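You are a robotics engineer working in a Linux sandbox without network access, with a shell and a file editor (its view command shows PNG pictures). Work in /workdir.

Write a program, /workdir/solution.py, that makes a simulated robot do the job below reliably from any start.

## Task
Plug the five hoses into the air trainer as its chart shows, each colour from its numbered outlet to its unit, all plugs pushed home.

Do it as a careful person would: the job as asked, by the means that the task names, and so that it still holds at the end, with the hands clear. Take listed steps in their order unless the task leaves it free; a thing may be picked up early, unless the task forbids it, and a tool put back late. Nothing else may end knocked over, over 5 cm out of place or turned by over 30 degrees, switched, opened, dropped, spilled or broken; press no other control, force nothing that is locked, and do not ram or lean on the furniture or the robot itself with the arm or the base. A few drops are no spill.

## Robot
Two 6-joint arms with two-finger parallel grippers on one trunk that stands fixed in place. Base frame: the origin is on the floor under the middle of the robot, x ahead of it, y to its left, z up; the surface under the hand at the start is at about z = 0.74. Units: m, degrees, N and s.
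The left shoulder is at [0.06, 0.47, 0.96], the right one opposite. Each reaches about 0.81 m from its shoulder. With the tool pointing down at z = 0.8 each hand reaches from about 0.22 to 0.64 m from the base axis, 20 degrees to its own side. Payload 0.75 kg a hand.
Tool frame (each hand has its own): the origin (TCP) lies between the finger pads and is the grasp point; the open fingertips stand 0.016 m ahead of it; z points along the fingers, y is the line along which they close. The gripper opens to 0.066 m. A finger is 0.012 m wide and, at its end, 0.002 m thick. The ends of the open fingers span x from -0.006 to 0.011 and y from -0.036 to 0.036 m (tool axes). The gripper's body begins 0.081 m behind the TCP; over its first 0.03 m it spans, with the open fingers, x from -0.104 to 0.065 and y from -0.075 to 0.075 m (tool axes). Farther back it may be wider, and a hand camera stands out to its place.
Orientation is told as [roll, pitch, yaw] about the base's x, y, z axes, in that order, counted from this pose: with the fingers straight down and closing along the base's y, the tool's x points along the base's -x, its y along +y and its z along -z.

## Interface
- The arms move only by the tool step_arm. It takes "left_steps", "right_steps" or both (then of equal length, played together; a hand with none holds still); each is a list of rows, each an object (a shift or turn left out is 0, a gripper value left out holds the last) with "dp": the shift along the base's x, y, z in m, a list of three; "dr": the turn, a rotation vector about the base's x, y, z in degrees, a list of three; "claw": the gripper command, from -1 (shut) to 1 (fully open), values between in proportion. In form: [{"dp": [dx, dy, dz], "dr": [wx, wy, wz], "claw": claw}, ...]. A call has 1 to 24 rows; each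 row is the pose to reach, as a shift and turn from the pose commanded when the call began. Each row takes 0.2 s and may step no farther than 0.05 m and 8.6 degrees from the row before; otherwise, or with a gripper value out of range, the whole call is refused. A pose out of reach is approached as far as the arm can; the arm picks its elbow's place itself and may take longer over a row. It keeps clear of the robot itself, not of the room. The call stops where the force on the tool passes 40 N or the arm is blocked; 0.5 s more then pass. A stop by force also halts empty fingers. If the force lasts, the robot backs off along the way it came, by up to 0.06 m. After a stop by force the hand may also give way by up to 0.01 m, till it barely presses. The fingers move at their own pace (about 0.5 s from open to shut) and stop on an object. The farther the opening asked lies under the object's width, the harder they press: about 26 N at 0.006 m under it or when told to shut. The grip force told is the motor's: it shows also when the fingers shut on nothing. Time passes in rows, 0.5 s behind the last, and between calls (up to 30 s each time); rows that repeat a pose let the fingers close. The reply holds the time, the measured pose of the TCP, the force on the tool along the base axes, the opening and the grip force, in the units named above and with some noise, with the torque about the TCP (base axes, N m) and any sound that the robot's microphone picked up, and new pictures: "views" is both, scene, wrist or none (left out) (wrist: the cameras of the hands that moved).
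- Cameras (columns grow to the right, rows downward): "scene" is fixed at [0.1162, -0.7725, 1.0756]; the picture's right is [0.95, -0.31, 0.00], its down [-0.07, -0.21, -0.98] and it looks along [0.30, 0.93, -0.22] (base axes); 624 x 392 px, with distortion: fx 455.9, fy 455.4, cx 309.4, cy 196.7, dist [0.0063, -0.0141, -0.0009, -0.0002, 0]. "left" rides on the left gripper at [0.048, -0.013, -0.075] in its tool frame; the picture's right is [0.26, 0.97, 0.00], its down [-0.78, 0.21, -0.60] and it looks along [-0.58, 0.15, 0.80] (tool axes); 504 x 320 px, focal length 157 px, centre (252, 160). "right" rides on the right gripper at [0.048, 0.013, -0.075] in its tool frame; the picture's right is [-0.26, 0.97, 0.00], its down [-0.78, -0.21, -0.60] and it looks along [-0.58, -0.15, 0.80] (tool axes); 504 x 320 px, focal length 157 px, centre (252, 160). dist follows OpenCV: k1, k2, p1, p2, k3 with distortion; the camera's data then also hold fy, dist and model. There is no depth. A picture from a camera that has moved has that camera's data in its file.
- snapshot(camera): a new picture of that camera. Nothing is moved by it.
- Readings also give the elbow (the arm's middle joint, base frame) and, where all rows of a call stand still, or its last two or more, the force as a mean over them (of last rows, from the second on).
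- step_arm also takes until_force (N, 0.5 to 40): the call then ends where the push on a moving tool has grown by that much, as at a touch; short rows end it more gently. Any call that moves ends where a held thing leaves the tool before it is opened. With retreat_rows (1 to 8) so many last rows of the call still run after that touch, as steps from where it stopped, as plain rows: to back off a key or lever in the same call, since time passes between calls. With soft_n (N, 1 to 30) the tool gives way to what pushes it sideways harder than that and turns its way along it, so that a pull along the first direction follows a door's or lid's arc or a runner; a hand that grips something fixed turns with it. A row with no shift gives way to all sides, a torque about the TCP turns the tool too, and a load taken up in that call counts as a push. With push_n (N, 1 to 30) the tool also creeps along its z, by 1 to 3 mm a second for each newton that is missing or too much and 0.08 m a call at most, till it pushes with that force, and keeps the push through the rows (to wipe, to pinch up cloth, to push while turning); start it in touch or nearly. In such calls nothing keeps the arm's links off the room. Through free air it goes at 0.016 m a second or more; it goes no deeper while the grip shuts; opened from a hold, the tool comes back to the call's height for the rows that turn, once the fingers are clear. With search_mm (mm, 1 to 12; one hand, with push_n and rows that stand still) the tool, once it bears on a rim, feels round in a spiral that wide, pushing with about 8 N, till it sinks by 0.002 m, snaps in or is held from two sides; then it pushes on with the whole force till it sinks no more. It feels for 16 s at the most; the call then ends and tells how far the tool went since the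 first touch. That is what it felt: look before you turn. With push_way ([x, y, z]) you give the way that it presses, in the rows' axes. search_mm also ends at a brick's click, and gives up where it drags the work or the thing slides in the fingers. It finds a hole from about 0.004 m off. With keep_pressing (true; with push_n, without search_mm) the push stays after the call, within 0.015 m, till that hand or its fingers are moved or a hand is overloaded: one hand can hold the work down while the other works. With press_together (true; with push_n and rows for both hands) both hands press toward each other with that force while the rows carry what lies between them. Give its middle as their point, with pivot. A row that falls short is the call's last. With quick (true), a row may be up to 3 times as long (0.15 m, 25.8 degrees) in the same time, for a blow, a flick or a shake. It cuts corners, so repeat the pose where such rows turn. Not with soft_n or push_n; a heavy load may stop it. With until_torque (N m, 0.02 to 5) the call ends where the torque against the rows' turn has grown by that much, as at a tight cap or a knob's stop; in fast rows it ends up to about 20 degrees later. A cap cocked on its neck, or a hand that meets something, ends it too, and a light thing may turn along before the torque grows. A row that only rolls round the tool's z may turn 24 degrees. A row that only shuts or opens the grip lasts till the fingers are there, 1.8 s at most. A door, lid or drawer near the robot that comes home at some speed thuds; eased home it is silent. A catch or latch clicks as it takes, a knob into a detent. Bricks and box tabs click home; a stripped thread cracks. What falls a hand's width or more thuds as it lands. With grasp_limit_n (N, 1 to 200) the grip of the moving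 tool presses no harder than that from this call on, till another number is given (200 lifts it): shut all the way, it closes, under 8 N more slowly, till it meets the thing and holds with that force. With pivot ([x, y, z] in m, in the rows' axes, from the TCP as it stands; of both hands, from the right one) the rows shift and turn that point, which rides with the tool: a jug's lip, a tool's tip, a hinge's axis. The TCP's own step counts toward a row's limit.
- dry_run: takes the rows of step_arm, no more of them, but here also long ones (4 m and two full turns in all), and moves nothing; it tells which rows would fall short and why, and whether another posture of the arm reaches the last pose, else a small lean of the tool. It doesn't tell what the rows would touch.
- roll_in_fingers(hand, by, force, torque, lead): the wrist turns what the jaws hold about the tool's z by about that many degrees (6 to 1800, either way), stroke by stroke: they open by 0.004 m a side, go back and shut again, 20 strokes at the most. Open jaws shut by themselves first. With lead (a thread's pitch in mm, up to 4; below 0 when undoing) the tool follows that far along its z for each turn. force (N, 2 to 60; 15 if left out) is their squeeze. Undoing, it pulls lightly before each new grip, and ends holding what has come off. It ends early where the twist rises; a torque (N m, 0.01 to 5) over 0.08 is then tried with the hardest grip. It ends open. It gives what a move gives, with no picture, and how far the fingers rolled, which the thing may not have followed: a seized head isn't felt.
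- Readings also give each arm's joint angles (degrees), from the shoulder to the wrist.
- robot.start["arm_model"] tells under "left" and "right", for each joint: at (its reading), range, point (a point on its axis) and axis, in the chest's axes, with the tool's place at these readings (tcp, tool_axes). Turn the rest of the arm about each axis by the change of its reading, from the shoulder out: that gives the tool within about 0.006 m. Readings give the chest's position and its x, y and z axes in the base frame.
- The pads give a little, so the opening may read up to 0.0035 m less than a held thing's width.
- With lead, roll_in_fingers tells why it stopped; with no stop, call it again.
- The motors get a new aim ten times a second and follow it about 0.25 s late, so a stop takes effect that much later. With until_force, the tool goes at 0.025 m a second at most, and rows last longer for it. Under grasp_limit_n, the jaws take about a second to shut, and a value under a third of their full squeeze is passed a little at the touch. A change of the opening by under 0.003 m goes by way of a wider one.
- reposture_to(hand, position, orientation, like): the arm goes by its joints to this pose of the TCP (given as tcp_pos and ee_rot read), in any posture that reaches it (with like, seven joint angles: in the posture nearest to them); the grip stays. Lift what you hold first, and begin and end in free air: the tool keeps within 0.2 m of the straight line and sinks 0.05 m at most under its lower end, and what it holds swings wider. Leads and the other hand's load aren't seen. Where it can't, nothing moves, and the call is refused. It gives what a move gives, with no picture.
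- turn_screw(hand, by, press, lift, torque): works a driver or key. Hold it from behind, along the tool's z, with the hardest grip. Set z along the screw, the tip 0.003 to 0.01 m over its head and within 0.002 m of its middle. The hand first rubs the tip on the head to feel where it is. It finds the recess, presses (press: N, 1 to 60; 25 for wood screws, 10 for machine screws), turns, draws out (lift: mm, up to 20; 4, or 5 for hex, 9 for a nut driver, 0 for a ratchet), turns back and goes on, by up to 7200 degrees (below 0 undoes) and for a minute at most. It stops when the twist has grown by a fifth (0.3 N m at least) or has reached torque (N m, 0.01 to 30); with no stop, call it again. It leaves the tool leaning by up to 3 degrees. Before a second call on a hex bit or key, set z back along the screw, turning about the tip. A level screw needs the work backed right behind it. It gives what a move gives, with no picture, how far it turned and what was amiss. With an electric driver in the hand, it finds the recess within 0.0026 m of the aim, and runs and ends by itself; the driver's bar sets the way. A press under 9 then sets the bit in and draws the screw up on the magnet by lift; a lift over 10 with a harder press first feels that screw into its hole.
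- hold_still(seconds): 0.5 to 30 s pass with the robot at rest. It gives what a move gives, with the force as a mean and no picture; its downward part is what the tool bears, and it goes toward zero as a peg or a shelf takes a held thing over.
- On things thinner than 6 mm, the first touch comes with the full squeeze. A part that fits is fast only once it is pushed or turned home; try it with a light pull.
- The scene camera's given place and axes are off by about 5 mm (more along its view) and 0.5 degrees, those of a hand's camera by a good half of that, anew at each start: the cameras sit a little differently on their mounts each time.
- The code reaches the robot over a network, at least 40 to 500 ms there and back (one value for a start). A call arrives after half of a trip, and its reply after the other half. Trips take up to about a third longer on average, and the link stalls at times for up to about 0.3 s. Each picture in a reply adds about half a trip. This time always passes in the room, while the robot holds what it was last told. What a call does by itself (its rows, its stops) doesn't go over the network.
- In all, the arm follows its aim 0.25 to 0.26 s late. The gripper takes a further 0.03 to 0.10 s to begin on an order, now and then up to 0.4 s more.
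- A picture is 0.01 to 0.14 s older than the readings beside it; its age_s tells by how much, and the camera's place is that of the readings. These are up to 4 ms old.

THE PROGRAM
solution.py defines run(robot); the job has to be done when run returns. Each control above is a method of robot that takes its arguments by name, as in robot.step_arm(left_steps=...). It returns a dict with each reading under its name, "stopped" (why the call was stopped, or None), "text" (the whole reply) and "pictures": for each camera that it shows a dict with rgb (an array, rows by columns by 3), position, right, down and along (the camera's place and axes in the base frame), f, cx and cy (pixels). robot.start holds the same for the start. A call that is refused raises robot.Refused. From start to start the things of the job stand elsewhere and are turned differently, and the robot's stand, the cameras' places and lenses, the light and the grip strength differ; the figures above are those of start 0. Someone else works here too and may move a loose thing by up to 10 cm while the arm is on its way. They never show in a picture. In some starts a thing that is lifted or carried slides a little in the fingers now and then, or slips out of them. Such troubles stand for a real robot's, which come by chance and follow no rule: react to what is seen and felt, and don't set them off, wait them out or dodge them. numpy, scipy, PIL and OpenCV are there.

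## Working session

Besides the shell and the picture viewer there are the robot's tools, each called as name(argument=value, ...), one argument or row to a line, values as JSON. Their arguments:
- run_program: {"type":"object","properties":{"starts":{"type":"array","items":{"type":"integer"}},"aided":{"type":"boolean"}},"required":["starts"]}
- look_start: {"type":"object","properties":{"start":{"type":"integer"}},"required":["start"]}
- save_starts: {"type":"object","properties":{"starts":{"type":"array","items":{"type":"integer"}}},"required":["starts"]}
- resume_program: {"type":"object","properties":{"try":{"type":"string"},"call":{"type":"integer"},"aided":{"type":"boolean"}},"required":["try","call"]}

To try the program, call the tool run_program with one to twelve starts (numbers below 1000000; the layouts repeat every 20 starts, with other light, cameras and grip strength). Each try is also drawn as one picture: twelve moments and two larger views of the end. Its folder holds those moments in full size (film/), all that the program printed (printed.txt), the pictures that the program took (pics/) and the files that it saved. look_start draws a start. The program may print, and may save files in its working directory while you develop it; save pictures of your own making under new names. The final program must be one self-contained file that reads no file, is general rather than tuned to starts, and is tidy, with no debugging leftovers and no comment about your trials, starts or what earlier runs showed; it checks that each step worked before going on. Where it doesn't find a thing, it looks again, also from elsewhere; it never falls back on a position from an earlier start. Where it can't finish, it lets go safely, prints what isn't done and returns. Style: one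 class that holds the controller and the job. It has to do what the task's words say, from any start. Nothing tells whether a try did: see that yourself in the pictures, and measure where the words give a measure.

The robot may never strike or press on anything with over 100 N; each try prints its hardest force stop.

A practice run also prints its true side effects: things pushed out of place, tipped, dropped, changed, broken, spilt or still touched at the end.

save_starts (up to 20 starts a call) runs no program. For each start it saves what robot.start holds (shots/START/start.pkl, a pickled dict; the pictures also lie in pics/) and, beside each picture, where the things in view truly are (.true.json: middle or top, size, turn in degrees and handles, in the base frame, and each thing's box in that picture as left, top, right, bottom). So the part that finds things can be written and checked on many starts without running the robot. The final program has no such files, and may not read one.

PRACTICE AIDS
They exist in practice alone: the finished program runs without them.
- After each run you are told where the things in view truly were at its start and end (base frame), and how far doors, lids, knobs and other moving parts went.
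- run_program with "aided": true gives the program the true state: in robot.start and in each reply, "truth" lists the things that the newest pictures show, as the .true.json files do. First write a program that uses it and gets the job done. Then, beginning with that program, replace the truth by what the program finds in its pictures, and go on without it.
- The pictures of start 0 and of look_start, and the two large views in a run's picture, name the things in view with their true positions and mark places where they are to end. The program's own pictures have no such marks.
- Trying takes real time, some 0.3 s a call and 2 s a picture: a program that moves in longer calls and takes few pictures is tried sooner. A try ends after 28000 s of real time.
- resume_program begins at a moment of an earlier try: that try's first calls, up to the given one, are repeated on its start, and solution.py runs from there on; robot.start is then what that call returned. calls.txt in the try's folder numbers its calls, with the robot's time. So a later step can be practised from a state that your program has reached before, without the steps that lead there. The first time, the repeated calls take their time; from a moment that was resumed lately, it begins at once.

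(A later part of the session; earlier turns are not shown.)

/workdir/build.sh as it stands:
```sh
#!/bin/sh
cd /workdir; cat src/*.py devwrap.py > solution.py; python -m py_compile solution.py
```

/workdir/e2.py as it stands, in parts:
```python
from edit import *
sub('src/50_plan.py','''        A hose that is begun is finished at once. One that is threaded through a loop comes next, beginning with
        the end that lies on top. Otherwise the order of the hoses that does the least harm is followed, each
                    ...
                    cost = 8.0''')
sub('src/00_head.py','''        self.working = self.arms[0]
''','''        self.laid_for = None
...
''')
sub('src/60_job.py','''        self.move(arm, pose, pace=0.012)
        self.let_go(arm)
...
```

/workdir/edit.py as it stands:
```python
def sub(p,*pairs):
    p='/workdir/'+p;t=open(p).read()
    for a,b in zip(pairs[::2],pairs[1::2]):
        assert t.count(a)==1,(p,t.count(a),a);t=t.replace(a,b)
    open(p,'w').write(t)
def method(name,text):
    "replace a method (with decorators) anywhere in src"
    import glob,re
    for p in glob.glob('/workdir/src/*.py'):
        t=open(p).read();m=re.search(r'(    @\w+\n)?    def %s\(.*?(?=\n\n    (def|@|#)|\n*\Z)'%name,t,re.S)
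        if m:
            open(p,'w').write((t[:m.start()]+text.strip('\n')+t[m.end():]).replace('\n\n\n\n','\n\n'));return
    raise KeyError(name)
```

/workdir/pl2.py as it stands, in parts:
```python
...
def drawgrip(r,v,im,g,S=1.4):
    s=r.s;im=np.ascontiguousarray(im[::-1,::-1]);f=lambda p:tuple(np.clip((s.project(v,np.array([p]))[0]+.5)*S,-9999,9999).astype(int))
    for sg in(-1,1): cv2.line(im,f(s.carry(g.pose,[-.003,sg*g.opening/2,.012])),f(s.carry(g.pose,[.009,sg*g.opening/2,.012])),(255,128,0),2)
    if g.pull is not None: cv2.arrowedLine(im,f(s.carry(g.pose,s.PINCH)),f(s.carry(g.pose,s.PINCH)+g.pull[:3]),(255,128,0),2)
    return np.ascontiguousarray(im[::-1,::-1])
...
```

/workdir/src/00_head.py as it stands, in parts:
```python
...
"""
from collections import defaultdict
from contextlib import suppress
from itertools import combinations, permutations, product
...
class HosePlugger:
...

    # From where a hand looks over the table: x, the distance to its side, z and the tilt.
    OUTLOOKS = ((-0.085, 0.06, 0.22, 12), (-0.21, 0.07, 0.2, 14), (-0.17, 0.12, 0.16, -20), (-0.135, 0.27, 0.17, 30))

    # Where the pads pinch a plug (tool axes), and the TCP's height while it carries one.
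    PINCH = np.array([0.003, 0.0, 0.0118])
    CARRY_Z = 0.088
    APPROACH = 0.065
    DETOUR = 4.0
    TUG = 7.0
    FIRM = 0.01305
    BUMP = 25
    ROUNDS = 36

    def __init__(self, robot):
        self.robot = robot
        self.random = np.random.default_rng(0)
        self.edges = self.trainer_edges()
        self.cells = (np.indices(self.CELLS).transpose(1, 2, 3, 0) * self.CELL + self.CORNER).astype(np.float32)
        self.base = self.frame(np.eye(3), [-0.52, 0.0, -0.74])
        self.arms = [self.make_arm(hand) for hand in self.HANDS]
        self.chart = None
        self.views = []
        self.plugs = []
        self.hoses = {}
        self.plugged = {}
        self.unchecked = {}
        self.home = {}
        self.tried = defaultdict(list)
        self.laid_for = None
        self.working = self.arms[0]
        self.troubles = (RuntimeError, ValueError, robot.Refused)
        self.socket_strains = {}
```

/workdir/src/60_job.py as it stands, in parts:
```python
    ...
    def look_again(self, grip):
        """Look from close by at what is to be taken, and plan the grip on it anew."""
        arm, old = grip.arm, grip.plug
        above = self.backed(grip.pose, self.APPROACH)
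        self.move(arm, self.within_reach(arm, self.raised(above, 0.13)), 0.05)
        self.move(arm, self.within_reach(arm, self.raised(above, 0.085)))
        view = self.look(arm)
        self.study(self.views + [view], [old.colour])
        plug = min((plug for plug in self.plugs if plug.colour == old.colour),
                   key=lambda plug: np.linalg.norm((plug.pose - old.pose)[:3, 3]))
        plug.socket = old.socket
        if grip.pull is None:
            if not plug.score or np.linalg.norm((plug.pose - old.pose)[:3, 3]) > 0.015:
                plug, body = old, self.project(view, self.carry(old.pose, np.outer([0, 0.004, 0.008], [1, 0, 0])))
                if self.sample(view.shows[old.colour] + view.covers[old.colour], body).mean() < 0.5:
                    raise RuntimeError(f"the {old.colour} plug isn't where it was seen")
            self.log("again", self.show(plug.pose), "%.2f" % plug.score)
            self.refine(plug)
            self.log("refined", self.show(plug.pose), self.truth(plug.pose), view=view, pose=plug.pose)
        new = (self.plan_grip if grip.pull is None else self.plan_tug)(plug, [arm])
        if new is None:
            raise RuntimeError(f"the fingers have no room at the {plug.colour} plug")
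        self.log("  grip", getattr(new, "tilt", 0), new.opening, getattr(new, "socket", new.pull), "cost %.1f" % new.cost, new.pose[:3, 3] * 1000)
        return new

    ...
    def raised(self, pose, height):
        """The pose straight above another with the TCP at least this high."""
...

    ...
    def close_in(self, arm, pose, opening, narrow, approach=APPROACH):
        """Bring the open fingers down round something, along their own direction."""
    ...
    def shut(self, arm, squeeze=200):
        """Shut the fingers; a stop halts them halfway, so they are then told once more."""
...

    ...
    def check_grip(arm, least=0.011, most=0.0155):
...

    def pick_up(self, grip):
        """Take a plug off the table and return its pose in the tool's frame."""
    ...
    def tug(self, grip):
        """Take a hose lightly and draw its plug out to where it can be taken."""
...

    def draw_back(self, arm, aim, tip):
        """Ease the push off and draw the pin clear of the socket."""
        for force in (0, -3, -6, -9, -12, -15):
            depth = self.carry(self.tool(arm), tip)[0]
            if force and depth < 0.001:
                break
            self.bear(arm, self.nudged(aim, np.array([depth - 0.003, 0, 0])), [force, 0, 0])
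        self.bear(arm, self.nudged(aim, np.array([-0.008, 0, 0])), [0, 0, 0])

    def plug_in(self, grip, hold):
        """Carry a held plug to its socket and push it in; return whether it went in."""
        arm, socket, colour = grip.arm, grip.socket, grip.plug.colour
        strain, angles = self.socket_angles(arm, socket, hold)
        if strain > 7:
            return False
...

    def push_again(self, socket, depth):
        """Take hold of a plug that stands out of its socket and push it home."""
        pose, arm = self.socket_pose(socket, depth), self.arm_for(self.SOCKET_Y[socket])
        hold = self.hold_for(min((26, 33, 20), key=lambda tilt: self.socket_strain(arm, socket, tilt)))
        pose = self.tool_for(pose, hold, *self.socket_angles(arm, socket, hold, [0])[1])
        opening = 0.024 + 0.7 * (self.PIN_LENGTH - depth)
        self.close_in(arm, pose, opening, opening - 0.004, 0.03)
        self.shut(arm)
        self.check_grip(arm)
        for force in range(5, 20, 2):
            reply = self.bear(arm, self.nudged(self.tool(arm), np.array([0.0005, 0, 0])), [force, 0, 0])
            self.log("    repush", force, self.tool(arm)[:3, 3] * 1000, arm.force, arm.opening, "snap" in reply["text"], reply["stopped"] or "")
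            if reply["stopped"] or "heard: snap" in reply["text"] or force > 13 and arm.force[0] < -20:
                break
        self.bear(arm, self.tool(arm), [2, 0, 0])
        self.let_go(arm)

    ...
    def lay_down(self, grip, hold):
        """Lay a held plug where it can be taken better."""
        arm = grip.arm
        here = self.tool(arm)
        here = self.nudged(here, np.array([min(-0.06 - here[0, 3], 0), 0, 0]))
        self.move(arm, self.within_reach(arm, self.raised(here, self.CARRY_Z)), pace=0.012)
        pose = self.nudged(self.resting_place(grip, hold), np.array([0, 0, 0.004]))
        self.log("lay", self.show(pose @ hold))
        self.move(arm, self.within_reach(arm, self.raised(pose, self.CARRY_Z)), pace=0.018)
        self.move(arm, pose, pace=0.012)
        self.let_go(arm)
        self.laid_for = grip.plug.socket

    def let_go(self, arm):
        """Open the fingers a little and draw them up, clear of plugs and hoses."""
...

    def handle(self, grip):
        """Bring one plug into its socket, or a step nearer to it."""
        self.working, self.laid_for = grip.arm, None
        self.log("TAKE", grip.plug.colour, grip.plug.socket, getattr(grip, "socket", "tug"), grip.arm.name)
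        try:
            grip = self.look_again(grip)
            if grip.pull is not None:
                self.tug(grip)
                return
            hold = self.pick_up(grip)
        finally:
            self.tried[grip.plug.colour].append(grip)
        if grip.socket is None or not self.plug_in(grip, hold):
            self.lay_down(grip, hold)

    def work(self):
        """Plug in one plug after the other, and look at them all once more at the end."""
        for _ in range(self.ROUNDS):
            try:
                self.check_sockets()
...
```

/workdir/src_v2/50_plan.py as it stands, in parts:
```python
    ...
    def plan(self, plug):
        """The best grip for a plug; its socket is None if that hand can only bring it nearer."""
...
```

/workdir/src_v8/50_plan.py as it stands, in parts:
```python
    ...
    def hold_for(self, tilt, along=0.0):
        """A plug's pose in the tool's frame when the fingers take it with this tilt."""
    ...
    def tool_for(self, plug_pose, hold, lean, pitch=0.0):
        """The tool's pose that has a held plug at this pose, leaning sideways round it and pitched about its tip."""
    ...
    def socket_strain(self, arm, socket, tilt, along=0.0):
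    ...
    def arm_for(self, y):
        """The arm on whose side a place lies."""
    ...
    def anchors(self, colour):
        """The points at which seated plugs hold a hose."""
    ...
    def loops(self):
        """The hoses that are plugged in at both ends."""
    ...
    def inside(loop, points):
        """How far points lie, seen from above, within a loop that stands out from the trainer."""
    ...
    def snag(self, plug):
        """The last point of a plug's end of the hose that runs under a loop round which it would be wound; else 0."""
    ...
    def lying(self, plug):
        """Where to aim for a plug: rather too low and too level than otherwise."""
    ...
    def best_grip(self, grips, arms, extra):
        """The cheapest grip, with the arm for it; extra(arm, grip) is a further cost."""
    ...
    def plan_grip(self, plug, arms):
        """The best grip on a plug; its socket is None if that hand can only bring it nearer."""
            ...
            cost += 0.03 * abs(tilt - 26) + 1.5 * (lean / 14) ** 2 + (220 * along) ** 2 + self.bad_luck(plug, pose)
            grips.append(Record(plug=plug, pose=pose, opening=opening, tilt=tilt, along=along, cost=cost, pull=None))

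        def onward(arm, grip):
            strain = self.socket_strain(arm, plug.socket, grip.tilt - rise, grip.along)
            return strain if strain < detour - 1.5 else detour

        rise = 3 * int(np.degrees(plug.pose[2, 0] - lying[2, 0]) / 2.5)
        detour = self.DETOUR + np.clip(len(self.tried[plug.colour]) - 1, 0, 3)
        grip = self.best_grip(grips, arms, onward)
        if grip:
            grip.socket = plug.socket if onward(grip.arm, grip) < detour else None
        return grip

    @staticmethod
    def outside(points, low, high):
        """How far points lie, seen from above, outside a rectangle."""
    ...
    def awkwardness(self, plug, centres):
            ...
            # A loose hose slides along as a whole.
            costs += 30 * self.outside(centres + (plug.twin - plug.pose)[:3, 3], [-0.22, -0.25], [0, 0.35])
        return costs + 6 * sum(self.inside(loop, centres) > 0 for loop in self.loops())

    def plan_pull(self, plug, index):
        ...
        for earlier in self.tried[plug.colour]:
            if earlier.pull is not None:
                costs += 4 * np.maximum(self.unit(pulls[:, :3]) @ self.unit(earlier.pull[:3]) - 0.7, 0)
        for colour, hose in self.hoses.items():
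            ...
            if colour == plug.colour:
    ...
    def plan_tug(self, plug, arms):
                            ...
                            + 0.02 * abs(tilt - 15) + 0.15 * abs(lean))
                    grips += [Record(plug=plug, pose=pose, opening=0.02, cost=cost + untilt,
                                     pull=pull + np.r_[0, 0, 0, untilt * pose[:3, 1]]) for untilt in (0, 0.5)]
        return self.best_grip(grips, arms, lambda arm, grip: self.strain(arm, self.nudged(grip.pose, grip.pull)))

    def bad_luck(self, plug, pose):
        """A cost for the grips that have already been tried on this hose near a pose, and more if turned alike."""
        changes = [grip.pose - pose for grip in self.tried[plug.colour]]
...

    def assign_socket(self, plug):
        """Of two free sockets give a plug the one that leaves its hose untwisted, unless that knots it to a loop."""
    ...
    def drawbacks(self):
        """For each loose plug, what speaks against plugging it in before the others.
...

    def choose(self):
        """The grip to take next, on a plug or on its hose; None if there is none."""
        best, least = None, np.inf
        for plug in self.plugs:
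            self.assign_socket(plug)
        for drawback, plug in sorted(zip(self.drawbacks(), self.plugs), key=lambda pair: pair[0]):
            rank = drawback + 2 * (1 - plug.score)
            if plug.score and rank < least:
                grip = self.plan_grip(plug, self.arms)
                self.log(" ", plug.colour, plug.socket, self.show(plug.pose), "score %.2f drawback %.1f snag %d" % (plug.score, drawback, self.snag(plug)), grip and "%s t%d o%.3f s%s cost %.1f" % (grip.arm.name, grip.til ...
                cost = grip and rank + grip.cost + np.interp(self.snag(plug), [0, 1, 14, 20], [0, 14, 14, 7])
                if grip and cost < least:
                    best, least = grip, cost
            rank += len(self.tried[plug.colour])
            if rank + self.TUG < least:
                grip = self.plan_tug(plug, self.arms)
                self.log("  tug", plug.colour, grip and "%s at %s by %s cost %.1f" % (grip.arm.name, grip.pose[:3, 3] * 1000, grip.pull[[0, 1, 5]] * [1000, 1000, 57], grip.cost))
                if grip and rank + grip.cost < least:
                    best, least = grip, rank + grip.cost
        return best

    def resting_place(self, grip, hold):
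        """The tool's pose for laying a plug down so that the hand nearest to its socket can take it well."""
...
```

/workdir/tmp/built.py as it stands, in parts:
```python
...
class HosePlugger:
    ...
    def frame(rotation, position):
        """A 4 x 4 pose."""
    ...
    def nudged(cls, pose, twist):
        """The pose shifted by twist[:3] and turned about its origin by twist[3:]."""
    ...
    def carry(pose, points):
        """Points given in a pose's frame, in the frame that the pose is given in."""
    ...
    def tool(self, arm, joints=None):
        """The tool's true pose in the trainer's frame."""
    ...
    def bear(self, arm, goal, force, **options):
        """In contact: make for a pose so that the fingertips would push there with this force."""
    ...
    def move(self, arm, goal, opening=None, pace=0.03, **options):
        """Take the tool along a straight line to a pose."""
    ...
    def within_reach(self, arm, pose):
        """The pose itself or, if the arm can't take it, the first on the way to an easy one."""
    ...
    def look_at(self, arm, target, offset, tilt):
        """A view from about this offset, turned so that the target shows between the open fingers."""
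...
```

View /workdir/tmp/m.png

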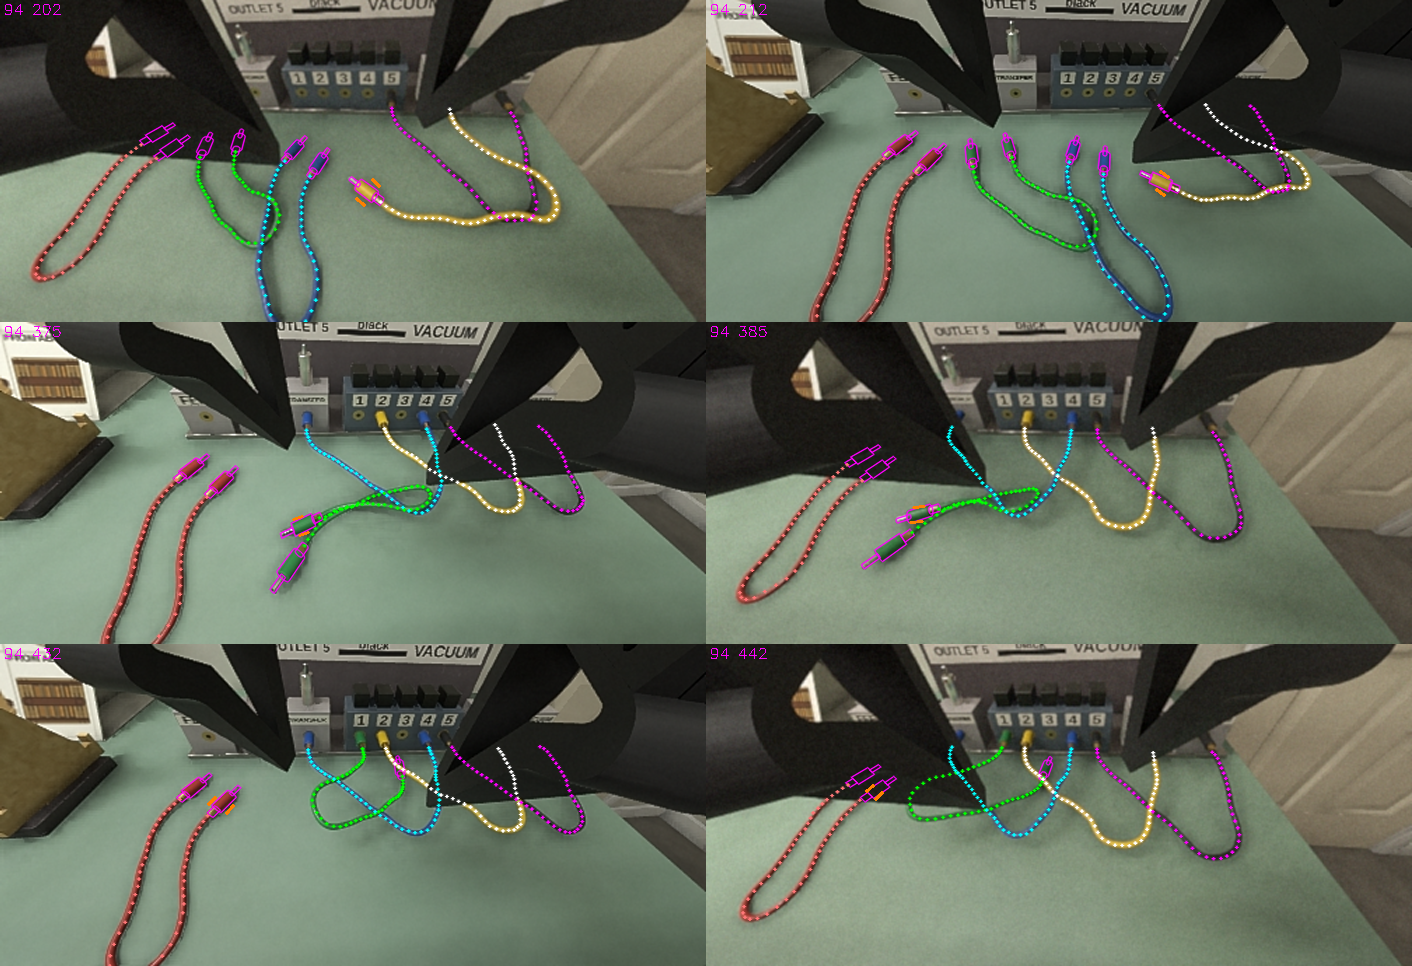

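```bash
cd /workdir && cat > ws.py <<'E'
import glob,re
Y=[302.9,227.9,152.95,72,36,0,-36,-72,-152,-232];C=dict(green=[0,3],red=[1,5],blue=[2,6],yellow=[4,8],black=[7,9])
n=0
for d in sorted(glob.glob('runs/02[0-9]_*')+glob.glob('runs/019*')):
    try: L=open(d+'/dev.txt').read().split('\n')
    except: continue
    out=[]
    for l in L:
        m=re.match(r'(\d+)\s+(\w+) (\d) \((\S+) (\S+) (\S+) h(\S+) .* drawback -16.0( snag (\d+))? (.*)',l)
        if m:
            n+=1;c,s=m[2],int(m[3]);o=sum(C[c])-s;side=1 if s<o else -1;dy=side*(float(m[5])-Y[o])
            cost=float(m[10].split()[-1]) if 'cost' in m[10] else 99
            if dy<25 or cost>6 or (m[9] and int(m[9])): out.append('%s:%s%d(%.0f,%+.0f h%s sn%s c%.0f)'%(m[1],c[:3],s,float(m[4]),dy,m[7],m[9],cost))
    if out: print(d[5:],' '.join(out[:6]))
print(n)
E
python ws.py
```

```text
023_start62 434:gre0(-180,+32 h-140 sn20 c2)
023_start63 553:red5(-67,+141 h-63 sn10 c17) 560:red5(-64,+140 h-71 sn11 c14) 591:red5(-41,+128 h-45 sn12 c8) 598:red5(-40,+128 h-45 sn11 c9) 634:red5(-101,+131 h-90 sn9 c8)
023_start64 556:blu2(-40,+8 h28 sn8 c21) 587:blu2(-37,+3 h30 sn6 c22) 661:blu2(-125,+52 h45 sn28 c2) 695:blu2(-134,+49 h45 sn30 c2) 729:blu2(-132,+47 h47 sn29 c2) 766:blu2(-130,+46 h45 sn29 c2)
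023_start67 524:gre0(-53,+81 h22 sn15 c11)
023_start71 429:gre0(-23,+93 h28 sn0 c99) 460:gre0(-39,+135 h46 sn0 c7)
023_start74 558:red1(-46,+101 h4 sn6 c1) 598:red1(-68,+128 h25 sn6 c1) 637:red1(-93,+164 h40 sn1 c9) 792:gre0(-178,-42 h-89 sn0 c0)
023_start78 724:red1(-79,+112 h47 sn0 c11) 753:red1(-52,+112 h33 sn17 c13) 794:red1(-97,+133 h49 sn3 c9)
025_start80 563:red1(-142,+110 h62 sn0 c14) 599:red1(-120,+102 h31 sn8 c3) 634:red1(-158,+101 h72 sn0 c10)
025_start81 111:bla9(-57,-11 h33 sn0 c7) 118:bla9(-57,-11 h33 sn0 c3) 153:bla9(-61,-16 h46 sn0 c7) 186:bla9(-59,-18 h42 sn0 c9) 218:bla9(-58,-19 h40 sn0 c9) 250:bla9(-59,-21 h40 sn0 c10)
025_start82 481:gre0(-55,-75 h-15 sn2 c6) 516:gre0(-108,-90 h-40 sn1 c9) 524:gre0(-108,-90 h-42 sn1 c10) 560:gre0(-81,-90 h-30 sn11 c13) 615:red1(-146,+112 h57 sn0 c12) 615:gre0(-81,-90 h-30 sn11 c13)
025_start83 893:red1(-144,+121 h61 sn0 c7)
025_start94 448:gre0(-39,-66 h-9 sn3 c5) 504:gre0(-22,-82 h25 sn10 c99) 511:gre0(-24,-82 h24 sn9 c99) 565:gre0(-22,-82 h25 sn9 c99) 585:gre0(-22,-81 h23 sn9 c99) 592:gre0(-22,-81 h24 sn9 c99)
190
```

```bash
cd /workdir; cat src/35_start.py | sed -n 1,60p; sh dv.sh 025_start83 760 960 130 | grep -v -E "push|  at " | head -60
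```

```text
    # ------------------------------------------------------------ getting ready

    def station(self, arm, x, y, z, tilt, heading=0.0, nearest=0.05):
        """A pose in the trainer's frame, kept on the arm's own side of the robot."""
        y = self.base[1, 3] + arm.side * max(arm.side * (y - self.base[1, 3]), nearest)
        return self.frame(self.attitude(tilt, heading), [x, y, z])

    def park(self, arm):
        """Take a hand out of the other one's way."""
        pose = self.station(arm, -0.15, 0.04 + 0.28 * arm.side, 0.23, -2, -55 * arm.side, 0.29)
        self.move(arm, pose, self.FULL_OPENING, 0.035)

    def within_reach(self, arm, pose):
        """The pose itself or, if the arm can't take it, the first on the way to an easy one."""
        easy = self.station(arm, -0.15, np.clip(pose[1, 3], -0.25, 0.3), 0.16, 10, nearest=0.15)
        poses = (self.nudged(pose, share * self.twist(pose, easy)) for share in np.arange(0, 1, 0.05))
        return next((near for near in poses if self.strain(arm, near) < 6), easy)

    def look_at(self, arm, target, offset, tilt):
        """A view from about this offset, turned so that the target shows between the open fingers."""
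        target = np.add(target, [0, -0.18 * arm.side * np.linalg.norm(offset), 0])
        place = self.station(arm, *(target + offset), tilt, nearest=0.02)[:3, 3]
        heading = np.degrees(np.arctan2(target[1] - place[1], max(target[0] - place[0], 0.05)))
        pose = self.frame(self.attitude(tilt, np.clip(heading, -40, 40)), place)
        self.move(arm, self.within_reach(arm, pose), self.FULL_OPENING)
        return self.look(arm)

    def check_camera(self, arm):
        """Hold the fingers up against the room and calibrate the hand's camera on them."""
        for heading, height in ((15, 1.15), (30, 1.2), (0, 1.22)):
            place = self.carry(self.base, [0.4, 0.4 * arm.side, height])
            self.move(arm, self.frame(self.attitude(55, heading * arm.side), place), 0.02, pace=0.035)
            views = [self.photograph(arm)]
            self.set_opening(arm, self.FULL_OPENING)
            if self.calibrate_mount(arm, views + [self.photograph(arm)]):
                return
        raise RuntimeError(f"the {arm.name} camera doesn't show its fingers")

    def find_trainer(self, arm):
        """Look ahead for the trainer and tie the robot's base to it."""
        spread = np.diag([0.03, 0.07, 0.006, 0.04, 0.04, 0.04]) ** 2
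        for aside, shift in ((0.05, 0.0), (0.1, 0.1), (0.2, -0.1), (0.0, 0.2), (0.3, -0.2)):
            self.move(arm, self.frame(self.attitude(30), self.carry(self.base, [0.36, aside * arm.side, 0.97])))
            view = self.photograph(arm)
            tool = self.nudged(self.tool(arm), np.array([0, shift, 0]))
            fit = self.fit_trainer(view, tool, spread, self.search_trainer(view, tool, spread))
            if fit and fit.matched > 250 and fit.share > 0.6:
                wrist = [0, 0, -0.2]
                self.base[:3, 3] += (self.carry(self.nudged(tool, fit.change), wrist)
                                     - self.carry(self.tool(arm), wrist))
                self.locate(view)
                return
        raise RuntimeError("the trainer wasn't found")

    def study_trainer(self, arm, shift):
        """Views of the chart and of the units' labels on this arm's side."""
        views = [self.look_at(arm, [self.CHART_X, y, 0.21], np.add(offset, shift), tilt) for y, offset, tilt in (
            (0.03, [-0.22, 0, 0.09], 30), (-0.097, [-0.22, 0, 0.07], 30), (0.07 * arm.side - 0.03, [-0.19, 0, 0], 35))]
        views += [self.look_at(arm, [0, y, 0.078], np.add([-0.05, 0, 0.022], shift), 20)
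769 survey {9: 'black', 7: 'black', 8: 'yellow', 4: 'yellow', 6: 'blue', 2: 'blue', 3: 'green', 0: 'green', 5: 'red'} 1
769   red 1 (-171.5 111.9 8.5 h71 p4) score 0.82 drawback -16.0 snag 0 right t26 o0.030 sNone cost 5.0
769 TAKE red 1 None right
772 again (-172.1 112.7 10.5 h68 p-2) 0.88
772 refined (-172.0 111.5 7.7 h71 p-1) true(-172.7 112.1 8.0 h70 p0)
772   grip 26 0.03 None cost 5.0 [-173.8   106.48   19.47]
778   closed 0.0134
782 lay (-180.0 120.2 11.5 h21 p-0)
808 survey {9: 'black', 7: 'black', 8: 'yellow', 4: 'yellow', 6: 'blue', 2: 'blue', 3: 'green', 0: 'green', 5: 'red'} 1
808   red 1 (-169.0 121.0 10.2 h65 p-10) score 0.88 drawback -16.0 snag 0 left t26 o0.030 s1 cost 3.5
808 TAKE red 1 1 left
812 again (-168.1 122.0 8.5 h67 p-5) 0.93
812 refined (-168.0 120.3 6.9 h70 p0) true(-168.7 121.1 8.0 h67 p0)
812   grip -5 0.03 None cost 7.2 [-167.65  121.21   18.99]
821   closed 0.0134
825 lay (-180.0 109.0 11.5 h19 p0)
851 survey {9: 'black', 7: 'black', 8: 'yellow', 4: 'yellow', 6: 'blue', 2: 'blue', 3: 'green', 0: 'green', 5: 'red'} 1
851   red 1 (-173.0 118.2 10.3 h67 p-13) score 0.83 drawback -16.0 snag 0 left t26 o0.030 s1 cost 4.9
851 TAKE red 1 1 left
855 again (-171.4 118.7 8.2 h68 p-3) 0.83
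855 refined (-171.8 117.8 6.9 h70 p-0) true(-172.7 118.1 8.0 h69 p0)
855   grip -5 0.03 None cost 10.7 [-171.79  122.09   18.9 ]
863   closed 0.0134
867 lay (-180.0 120.8 11.5 h21 p0)
893 survey {9: 'black', 7: 'black', 8: 'yellow', 4: 'yellow', 6: 'blue', 2: 'blue', 3: 'green', 0: 'green', 5: 'red'} 1
893   red 1 (-144.4 120.6 20.2 h61 p17) score 0.77 drawback -16.0 snag 0 right t20 o0.030 sNone cost 7.2
893 TAKE red 1 None right
896 again (-143.2 120.4 20.7 h63 p17) 0.82
896 refined (-143.5 120.8 19.1 h64 p20) true(-143.8 121.3 19.3 h52 p18)
896   grip 20 0.03 None cost 7.2 [-146.21  115.18   28.27]
903   closed 0.0134
907 lay (-180.0 120.2 11.5 h21 p0)
933 survey {9: 'black', 7: 'black', 8: 'yellow', 4: 'yellow', 6: 'blue', 2: 'blue', 3: 'green', 0: 'green', 5: 'red'} 1
933   red 1 (-138.7 118.7 8.7 h58 p-6) score 0.70 drawback -16.0 snag 0 left t26 o0.030 s1 cost 4.2
933 TAKE red 1 1 left
937 again (-138.5 119.4 8.6 h56 p-6) 0.87
937 refined (-138.5 117.6 7.0 h57 p1) true(-139.1 118.3 8.0 h56 p0)
937   grip 33 0.03 1 cost 7.0 [-144.65  113.25   18.61]
946   closed 0.0134
953 hold 0.0134 (-38.5 226.9 48.1 h-0 p0) (-38.0 227.0 48.1 h-1 p0) true(-37.0 227.0 48.0 h-1 p1)
956   aimed (0, 0) [-1.34 -0.35  0.27] [ 1.1 -2.   1.3]
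```

```bash
cd /workdir && cat > tmp/e.py <<'E'
import sys;sys.path.insert(0,'/workdir')
from edit import *
sub('src/00_head.py','''from collections import defaultdict
''','''from collections import Counter, defaultdict
''','''    DETOUR = 4.0
    TUG = 7.0
''','''    TUG = 7.0
''','''        self.tried = defaultdict(list)
''','''        self.goes = Counter()
        self.tried = defaultdict(list)
''')
sub('src/50_plan.py','''            grips.append(Record(plug=plug, pose=pose, opening=opening, tilt=tilt, along=along, cost=cost, pull=None))

        def onward(arm, grip):
            strain = self.socket_strain(arm, plug.socket, grip.tilt - rise, grip.along)
            return strain if strain < detour - 1.5 else detour

        rise = 3 * int(np.degrees(plug.pose[2, 0] - lying[2, 0]) / 2.5)
        detour = self.DETOUR + np.clip(len(self.tried[plug.colour]) - 1, 0, 3)
        grip = self.best_grip(grips, arms, onward)
        if grip:
            grip.socket = plug.socket if onward(grip.arm, grip) < detour else None
        return grip
''','''            grips.append(Record(kind="take", plug=plug, pose=pose, opening=opening, cost=cost, tilt=tilt, along=along))

        def onward(arm, grip):
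            strain = self.socket_strain(arm, plug.socket, grip.tilt - rise, grip.along)
            springs_back = len(self.anchors(plug.colour)) and arm is self.arm_for(self.SOCKET_Y[plug.socket])
            return strain if strain < bearable else bearable + 1.5 + 3 * springs_back

        rise = 3 * int(np.degrees(plug.pose[2, 0] - lying[2, 0]) / 2.5)
        bearable = 1.5 + np.clip(self.goes[plug.colour], 1, 4)
        grip = self.best_grip(grips, arms, onward)
        if grip:
            grip.socket = plug.socket if onward(grip.arm, grip) < bearable else None
        return grip

    def plan_unplug(self, plug):
        """The best grip on the seated end of a plug's hose, to begin that hose anew.

        If the loose end lies on the wrong side, the seated one belongs in the hose's other socket.
        """
        seat = sum(self.chart[plug.colour]) - plug.socket
        swap = (seat - plug.socket) * (plug.pose[1, 3] - self.SOCKET_Y[seat]) < 0
        seated = Record(colour=plug.colour, pose=plug.twin, twin=plug.pose, hose=plug.hose[::-1],
                        seen=plug.seen[::-1], socket=plug.socket if swap else seat)
        cost = (5 if swap else 22) + 10 * sum(grip.kind == "unplug" for grip in self.tried[plug.colour])
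        grips = [Record(kind="unplug", plug=seated, pose=self.tool_for(plug.twin, self.hold_for(tilt), lean),
                        cost=cost + 0.03 * abs(tilt - 26) + 0.02 * abs(lean), tilt=tilt, seat=seat,
                        socket=plug.socket if swap else None)
                 for tilt, lean in product((26, 33, 20), range(-16, 17, 8))]
        return self.best_grip(grips, self.arms,
                              lambda arm, grip: min(self.socket_strain(arm, seated.socket, grip.tilt), 9))
''','''            if earlier.pull is not None:
''','''            if earlier.kind == "tug":
''','''                    grips += [Record(plug=plug, pose=pose, opening=0.02, cost=cost + untilt,
''','''                    grips += [Record(kind="tug", plug=plug, pose=pose, opening=0.02, cost=cost + untilt,
''','''        """A cost for the grips that have already been tried on this hose near a pose, and more if turned alike."""''',
'''        """A cost for the grips that have been tried in vain on this hose near a pose, and more if turned alike."""''',
'''            costs += 30 * self.outside(centres + (plug.twin - plug.pose)[:3, 3], [-0.22, -0.25], [0, 0.35])
        return''','''            twins = centres + (plug.twin - plug.pose)[:3, 3]
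            costs += 30 * self.outside(twins, [-0.22, -0.25], [0, 0.35])
            costs += 2 * sum(self.inside(loop, twins) > 0 for loop in self.loops())
        return''')
method('choose','''
    def choose(self):
        """The grip to take next, on a plug or on its hose; None if there is none."""
        choices = [(np.inf, None)]

        def consider(rank, least_cost, plan, plug):
            if rank + least_cost < min(cost for cost, _ in choices) and (grip := plan(plug, self.arms)):
                choices.append((rank + grip.cost, grip))
                self.log("   ", grip.kind, grip.arm.name, "t%d s%s" % (grip.tilt, grip.socket) if grip.kind != "tug" else "at %s by %s" % (grip.pose[:3, 3] * 1000, grip.pull[[0, 1, 5]] * [1000, 1000, 57]), "cost %.1f total %.1f" % (grip.cost, rank + grip.cost))

        for plug in self.plugs:
            self.assign_socket(plug)
        for drawback, plug in sorted(zip(self.drawbacks(), self.plugs), key=lambda pair: pair[0]):
            rank = drawback + 2 * (1 - plug.score)
            self.log(" ", plug.colour, plug.socket, self.show(plug.pose), "score %.2f drawback %.1f snag %d" % (plug.score, drawback, self.snag(plug)))
            if plug.score:
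                consider(rank + np.interp(self.snag(plug), [0, 1, 14, 20], [0, 14, 14, 7]), 0, self.plan_grip, plug)
            if len(self.anchors(plug.colour)):
                consider(rank, 0, self.plan_unplug, plug)
            consider(rank + self.goes[plug.colour], self.TUG, self.plan_tug, plug)
        return min(choices, key=lambda choice: choice[0])[1]
''')
sub('src/50_plan.py','def plan_unplug(self, plug):','def plan_unplug(self, plug, arms):','''        return self.best_grip(grips, self.arms,
                              lambda arm, grip: min(self.socket_strain(arm, seated.socket, grip.tilt), 9))''','''        return self.best_grip(grips, arms, lambda arm, grip: min(self.socket_strain(arm, seated.socket, grip.tilt), 9))''')
sub('src/60_job.py','''        if grip.pull is None:
            if not plug.score''','''        if grip.kind == "take":
            if not plug.score''','''(self.plan_grip if grip.pull is None else self.plan_tug)''','''(self.plan_grip if grip.kind == "take" else self.plan_tug)''',
'''getattr(new, "socket", new.pull)''','''getattr(new, "socket", getattr(new, "pull", 0))''',
'''        opening = 0.024 + 0.7 * (self.PIN_LENGTH - depth)
        self.close_in(arm, pose, opening, opening - 0.004, 0.03)
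        self.shut(arm)
        self.check_grip(arm)
''','''        self.take_seated(arm, pose, 0.024 + 0.7 * (self.PIN_LENGTH - depth))
''','''    def push_again(self, socket, depth):''','''    def take_seated(self, arm, pose, opening):
        """Take hold of a plug that sits in a socket."""
        self.close_in(arm, pose, opening, opening - 0.004, 0.03)
        self.shut(arm)
        self.check_grip(arm)

    def unplug(self, grip):
        """Pull a plug out of its socket and return its pose in the tool's frame."""
        arm, hold = grip.arm, self.hold_for(grip.tilt)
        tip = self.carry(hold, self.TIP)
        self.unchecked[grip.seat] = grip.plug.colour
        self.look_at(arm, grip.plug.pose[:3, 3], [-0.013, 0, 0.042], 10)
        self.take_seated(arm, grip.pose, 0.024)
        self.draw_back(arm, self.nudged(self.tool(arm), np.array([-self.PIN_LENGTH, 0, 0])), tip)
        self.log("  unplugged", self.carry(self.tool(arm), tip) * 1000, arm.opening)
        self.check_grip(arm)
        del self.plugged[grip.seat]
        self.back_off(arm)
        return hold

    def back_off(self, arm):
        """Take a held plug away from the trainer and up over the hoses."""
        pose = self.nudged(self.tool(arm), np.array([min(-0.06 - self.tool(arm)[0, 3], 0), 0, 0]))
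        self.move(arm, self.within_reach(arm, self.raised(pose, self.CARRY_Z)), pace=0.012)

    def push_again(self, socket, depth):''',
'''        here = self.tool(arm)
        here = self.nudged(here, np.array([min(-0.06 - here[0, 3], 0), 0, 0]))
        self.move(arm, self.within_reach(arm, self.raised(here, self.CARRY_Z)), pace=0.012)
''','''        self.back_off(arm)
''')
method('draw_back','''
    def draw_back(self, arm, aim, tip):
        """Ease any push off and draw the pin clear of the socket."""
        for force in range(0, -25, -3):
            depth = self.carry(self.tool(arm), tip)[0]
            self.log("    draw", force, depth * 1000, arm.force, arm.opening)
            if force and depth < 0.001:
                self.bear(arm, self.nudged(aim, np.array([-0.008, 0, 0])), [0, 0, 0])
                return
            self.bear(arm, self.nudged(aim, np.array([depth - 0.003, 0, 0])), [force, 0, 0])
        self.bear(arm, self.tool(arm), [0, 0, 0])
        self.let_go(arm)
        raise RuntimeError("the pin doesn't come out of its socket")
''')
method('handle','''
    def handle(self, grip):
        """Bring one plug into its socket, or a step nearer to it."""
        self.working, self.laid_for, colour = grip.arm, None, grip.plug.colour
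        self.log("TAKE", colour, grip.plug.socket, grip.socket if grip.kind == "take" else grip.kind, grip.arm.name)
        self.goes[colour] += 1
        self.tried[colour].append(grip)
        if grip.kind == "unplug":
            hold = self.unplug(grip)
        else:
            self.tried[colour][-1] = grip = self.look_again(grip)
            if grip.kind == "tug":
                self.tug(grip)
                return
            hold = self.pick_up(grip)
            self.tried[colour].pop()
        if grip.socket is None or not self.plug_in(grip, hold):
            self.lay_down(grip, hold)
''')
E
python tmp/e.py && ./build.sh && sed -i 's/if g.pull is not None: cv2/if g.kind=="tug": cv2/; s/getattr(g,.socket.,.tug.),s.show(g.plug.pose),g.pull is not None and g.pull/g.kind,getattr(g,"socket",""),s.show(g.plug.pose),g.kind=="tug" and g.pull/' pl2.py && V=1 python pl2.py 025 94:448 82:481 81:118 83:769 83:810 83:851 80:563 2>&1 | grep -v doubt | cut -c1-140
```

```text
     green 0 (-37 7 8 h-7) score 0.52 drawback -16.0 snag 3
       take left t33 s0 cost 5.3 total 4.3
       unplug left t33 s0 cost 5.3 total -9.7
     red 5 (-89 263 8 h-28) score 0.85 drawback 0.4 snag 0
     red 1 (-64 311 8 h-27) score 0.86 drawback 17.4 snag 0
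94:448 6.2s 0.2s ('green', 0, 'left', 'cost 5.3', 'unplug', 0, '(-12 72 48 h0)', False)
     green 0 (-54 -4 8 h-14) score 0.64 drawback -16.0 snag 2
       take right t26 sNone cost 6.2 total 4.9
       unplug left t33 s0 cost 5.3 total -10.0
     red 5 (-100 300 8 h28) score 0.86 drawback 19.0 snag 0
     red 1 (-126 347 8 h33) score 0.75 drawback 36.0 snag 0
82:481 5.9s 0.8s ('green', 0, 'left', 'cost 5.3', 'unplug', 0, '(-12 72 48 h0)', False)
     black 9 (-58 -61 27 h31) score 0.30 drawback -16.0 snag 0
       take right t26 s9 cost 7.9 total -6.7
       unplug right t33 s9 cost 5.3 total -9.3
     green 3 (-90 157 8 h22) score 0.67 drawback 13.0 snag 0
     blue 6 (-127 25 8 h3) score 0.69 drawback 15.0 snag 0
     green 0 (-109 208 8 h21) score 0.74 drawback 17.0 snag 0
     blue 2 (-128 77 9 h0) score 0.71 drawback 19.0 snag 0
     yellow 8 (-139 -58 12 h27) score 0.70 drawback 30.0 snag 0
     yellow 4 (-138 -31 8 h26) score 0.73 drawback 34.0 snag 0
     red 5 (-104 333 8 h-30) score 0.92 drawback 78.0 snag 0
     red 1 (-76 379 8 h-29) score 0.90 drawback 91.0 snag 0
81:118 13.2s 0.4s ('black', 9, 'right', 'cost 5.3', 'unplug', 9, '(-12 -72 48 h0)', False)
     red 1 (-172 112 8 h72) score 0.83 drawback -16.0 snag 0
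       take right t26 sNone cost 4.0 total -11.7
       unplug right t26 sNone cost 22.1 total 6.4
83:769 3.5s 0.8s ('red', 1, 'right', 'cost 4.0', 'take', None, '(-172 112 8 h72)', False)
     red 1 (-169 121 9 h66) score 0.89 drawback -16.0 snag 0
       take left t26 s1 cost 2.3 total -13.5
       unplug right t26 sNone cost 22.1 total 6.3
83:810 3.6s 0.8s ('red', 1, 'left', 'cost 2.3', 'take', 1, '(-169 121 9 h66)', False)
     red 1 (-173 118 10 h67) score 0.84 drawback -16.0 snag 0
       take left t26 s1 cost 1.6 total -14.1
       unplug right t26 sNone cost 22.1 total 6.4
83:851 3.8s 0.7s ('red', 1, 'left', 'cost 1.6', 'take', 1, '(-173 118 10 h67)', False)
     red 1 (-142 110 10 h63) score 0.52 drawback -16.0 snag 0
       take right t20 sNone cost 16.3 total 1.2
       unplug right t26 sNone cost 22.1 total 7.0
       tug right at [-161.52   14.56   21.68] by [-75.    0.   28.5] cost 7.4 total -7.6
80:563 4.4s 1.2s ('red', 1, 'right', 'cost 7.4', 'tug', '', '(-142 110 10 h63)', array([-0.07,  0.  ,  0.5 ]))
```

```bash
cd /workdir && cat > tmp/e.py <<'E'
import sys;sys.path.insert(0,'/workdir')
from edit import *
method('handle','''
    def handle(self, grip):
        """Bring one plug into its socket, or a step nearer to it."""
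        self.working, self.laid_for, colour = grip.arm, None, grip.plug.colour
        self.log("TAKE", colour, grip.plug.socket, grip.socket if grip.kind == "take" else grip.kind, grip.arm.name)
        self.goes[colour] += 1
        try:
            if grip.kind != "unplug":
                grip = self.look_again(grip)
        finally:
            self.tried[colour].append(grip)
        if grip.kind == "tug":
            self.tug(grip)
            return
        if grip.kind == "unplug":
            hold = self.unplug(grip)
        else:
            hold = self.pick_up(grip)
            self.tried[colour].pop()
        if grip.socket is None or not self.plug_in(grip, hold):
            self.lay_down(grip, hold)
''')
method('plan_unplug','''
    def plan_unplug(self, plug, arms):
        """The best grip on the seated end of a plug's hose, to begin that hose anew.

        If the loose end lies on the wrong side of it, the seated one belongs in the hose's other socket.
        """
        seat = sum(self.chart[plug.colour]) - plug.socket
        aside = np.sign(seat - plug.socket) * (plug.pose[1, 3] - self.SOCKET_Y[seat])
        goal = plug.socket if aside < 0 else seat
        seated = Record(colour=plug.colour, pose=plug.twin, twin=plug.pose, socket=goal,
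                        hose=plug.hose[::-1], seen=plug.seen[::-1])
        cost = (np.interp(aside, [-0.04, 0, 0.01], [5, 14, 22])
                + 10 * sum(grip.kind == "unplug" for grip in self.tried[plug.colour]))
        grips = [Record(kind="unplug", plug=seated, pose=self.tool_for(plug.twin, self.hold_for(tilt), lean),
                        cost=cost + 0.03 * abs(tilt - 26) + 0.02 * abs(lean), tilt=tilt, seat=seat,
                        socket=None if goal == seat else goal)
                 for tilt, lean in product((26, 33, 20), range(-16, 17, 8))]
        return self.best_grip(grips, arms, lambda arm, grip: min(self.socket_strain(arm, goal, grip.tilt), 9))
''')
E
python tmp/e.py && ./build.sh && V=1 python pl2.py 025 94:448 81:118 2>&1 | grep -v doubt | cut -c1-140 | head -20; cp -r src src_v9
```

```text
     green 0 (-37 7 8 h-7) score 0.52 drawback -16.0 snag 3
       take left t33 s0 cost 5.3 total 4.3
       unplug left t33 s0 cost 5.3 total -9.7
     red 5 (-89 263 8 h-28) score 0.85 drawback 0.4 snag 0
     red 1 (-64 311 8 h-27) score 0.86 drawback 17.4 snag 0
94:448 6.7s 0.3s ('green', 0, 'left', 'cost 5.3', 'unplug', 0, '(-12 72 48 h0)', False)
     black 9 (-58 -61 27 h31) score 0.30 drawback -16.0 snag 0
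       take right t26 s9 cost 7.9 total -6.7
       unplug right t33 s9 cost 11.8 total -2.8
       tug right at [-110.62 -139.11   20.44] by [ -47.84 -115.48   57.  ] cost 13.2 total -1.5
     green 3 (-90 157 8 h22) score 0.67 drawback 13.0 snag 0
     blue 6 (-127 25 8 h3) score 0.69 drawback 15.0 snag 0
     green 0 (-109 208 8 h21) score 0.74 drawback 17.0 snag 0
     blue 2 (-128 77 9 h0) score 0.71 drawback 19.0 snag 0
     yellow 8 (-139 -58 12 h27) score 0.70 drawback 30.0 snag 0
     yellow 4 (-138 -31 8 h26) score 0.73 drawback 34.0 snag 0
     red 5 (-104 333 8 h-30) score 0.92 drawback 78.0 snag 0
     red 1 (-76 379 8 h-29) score 0.90 drawback 91.0 snag 0
81:118 13.8s 1.0s ('black', 9, 'right', 'cost 7.9', 'take', 9, '(-58 -61 27 h31)', False)
```

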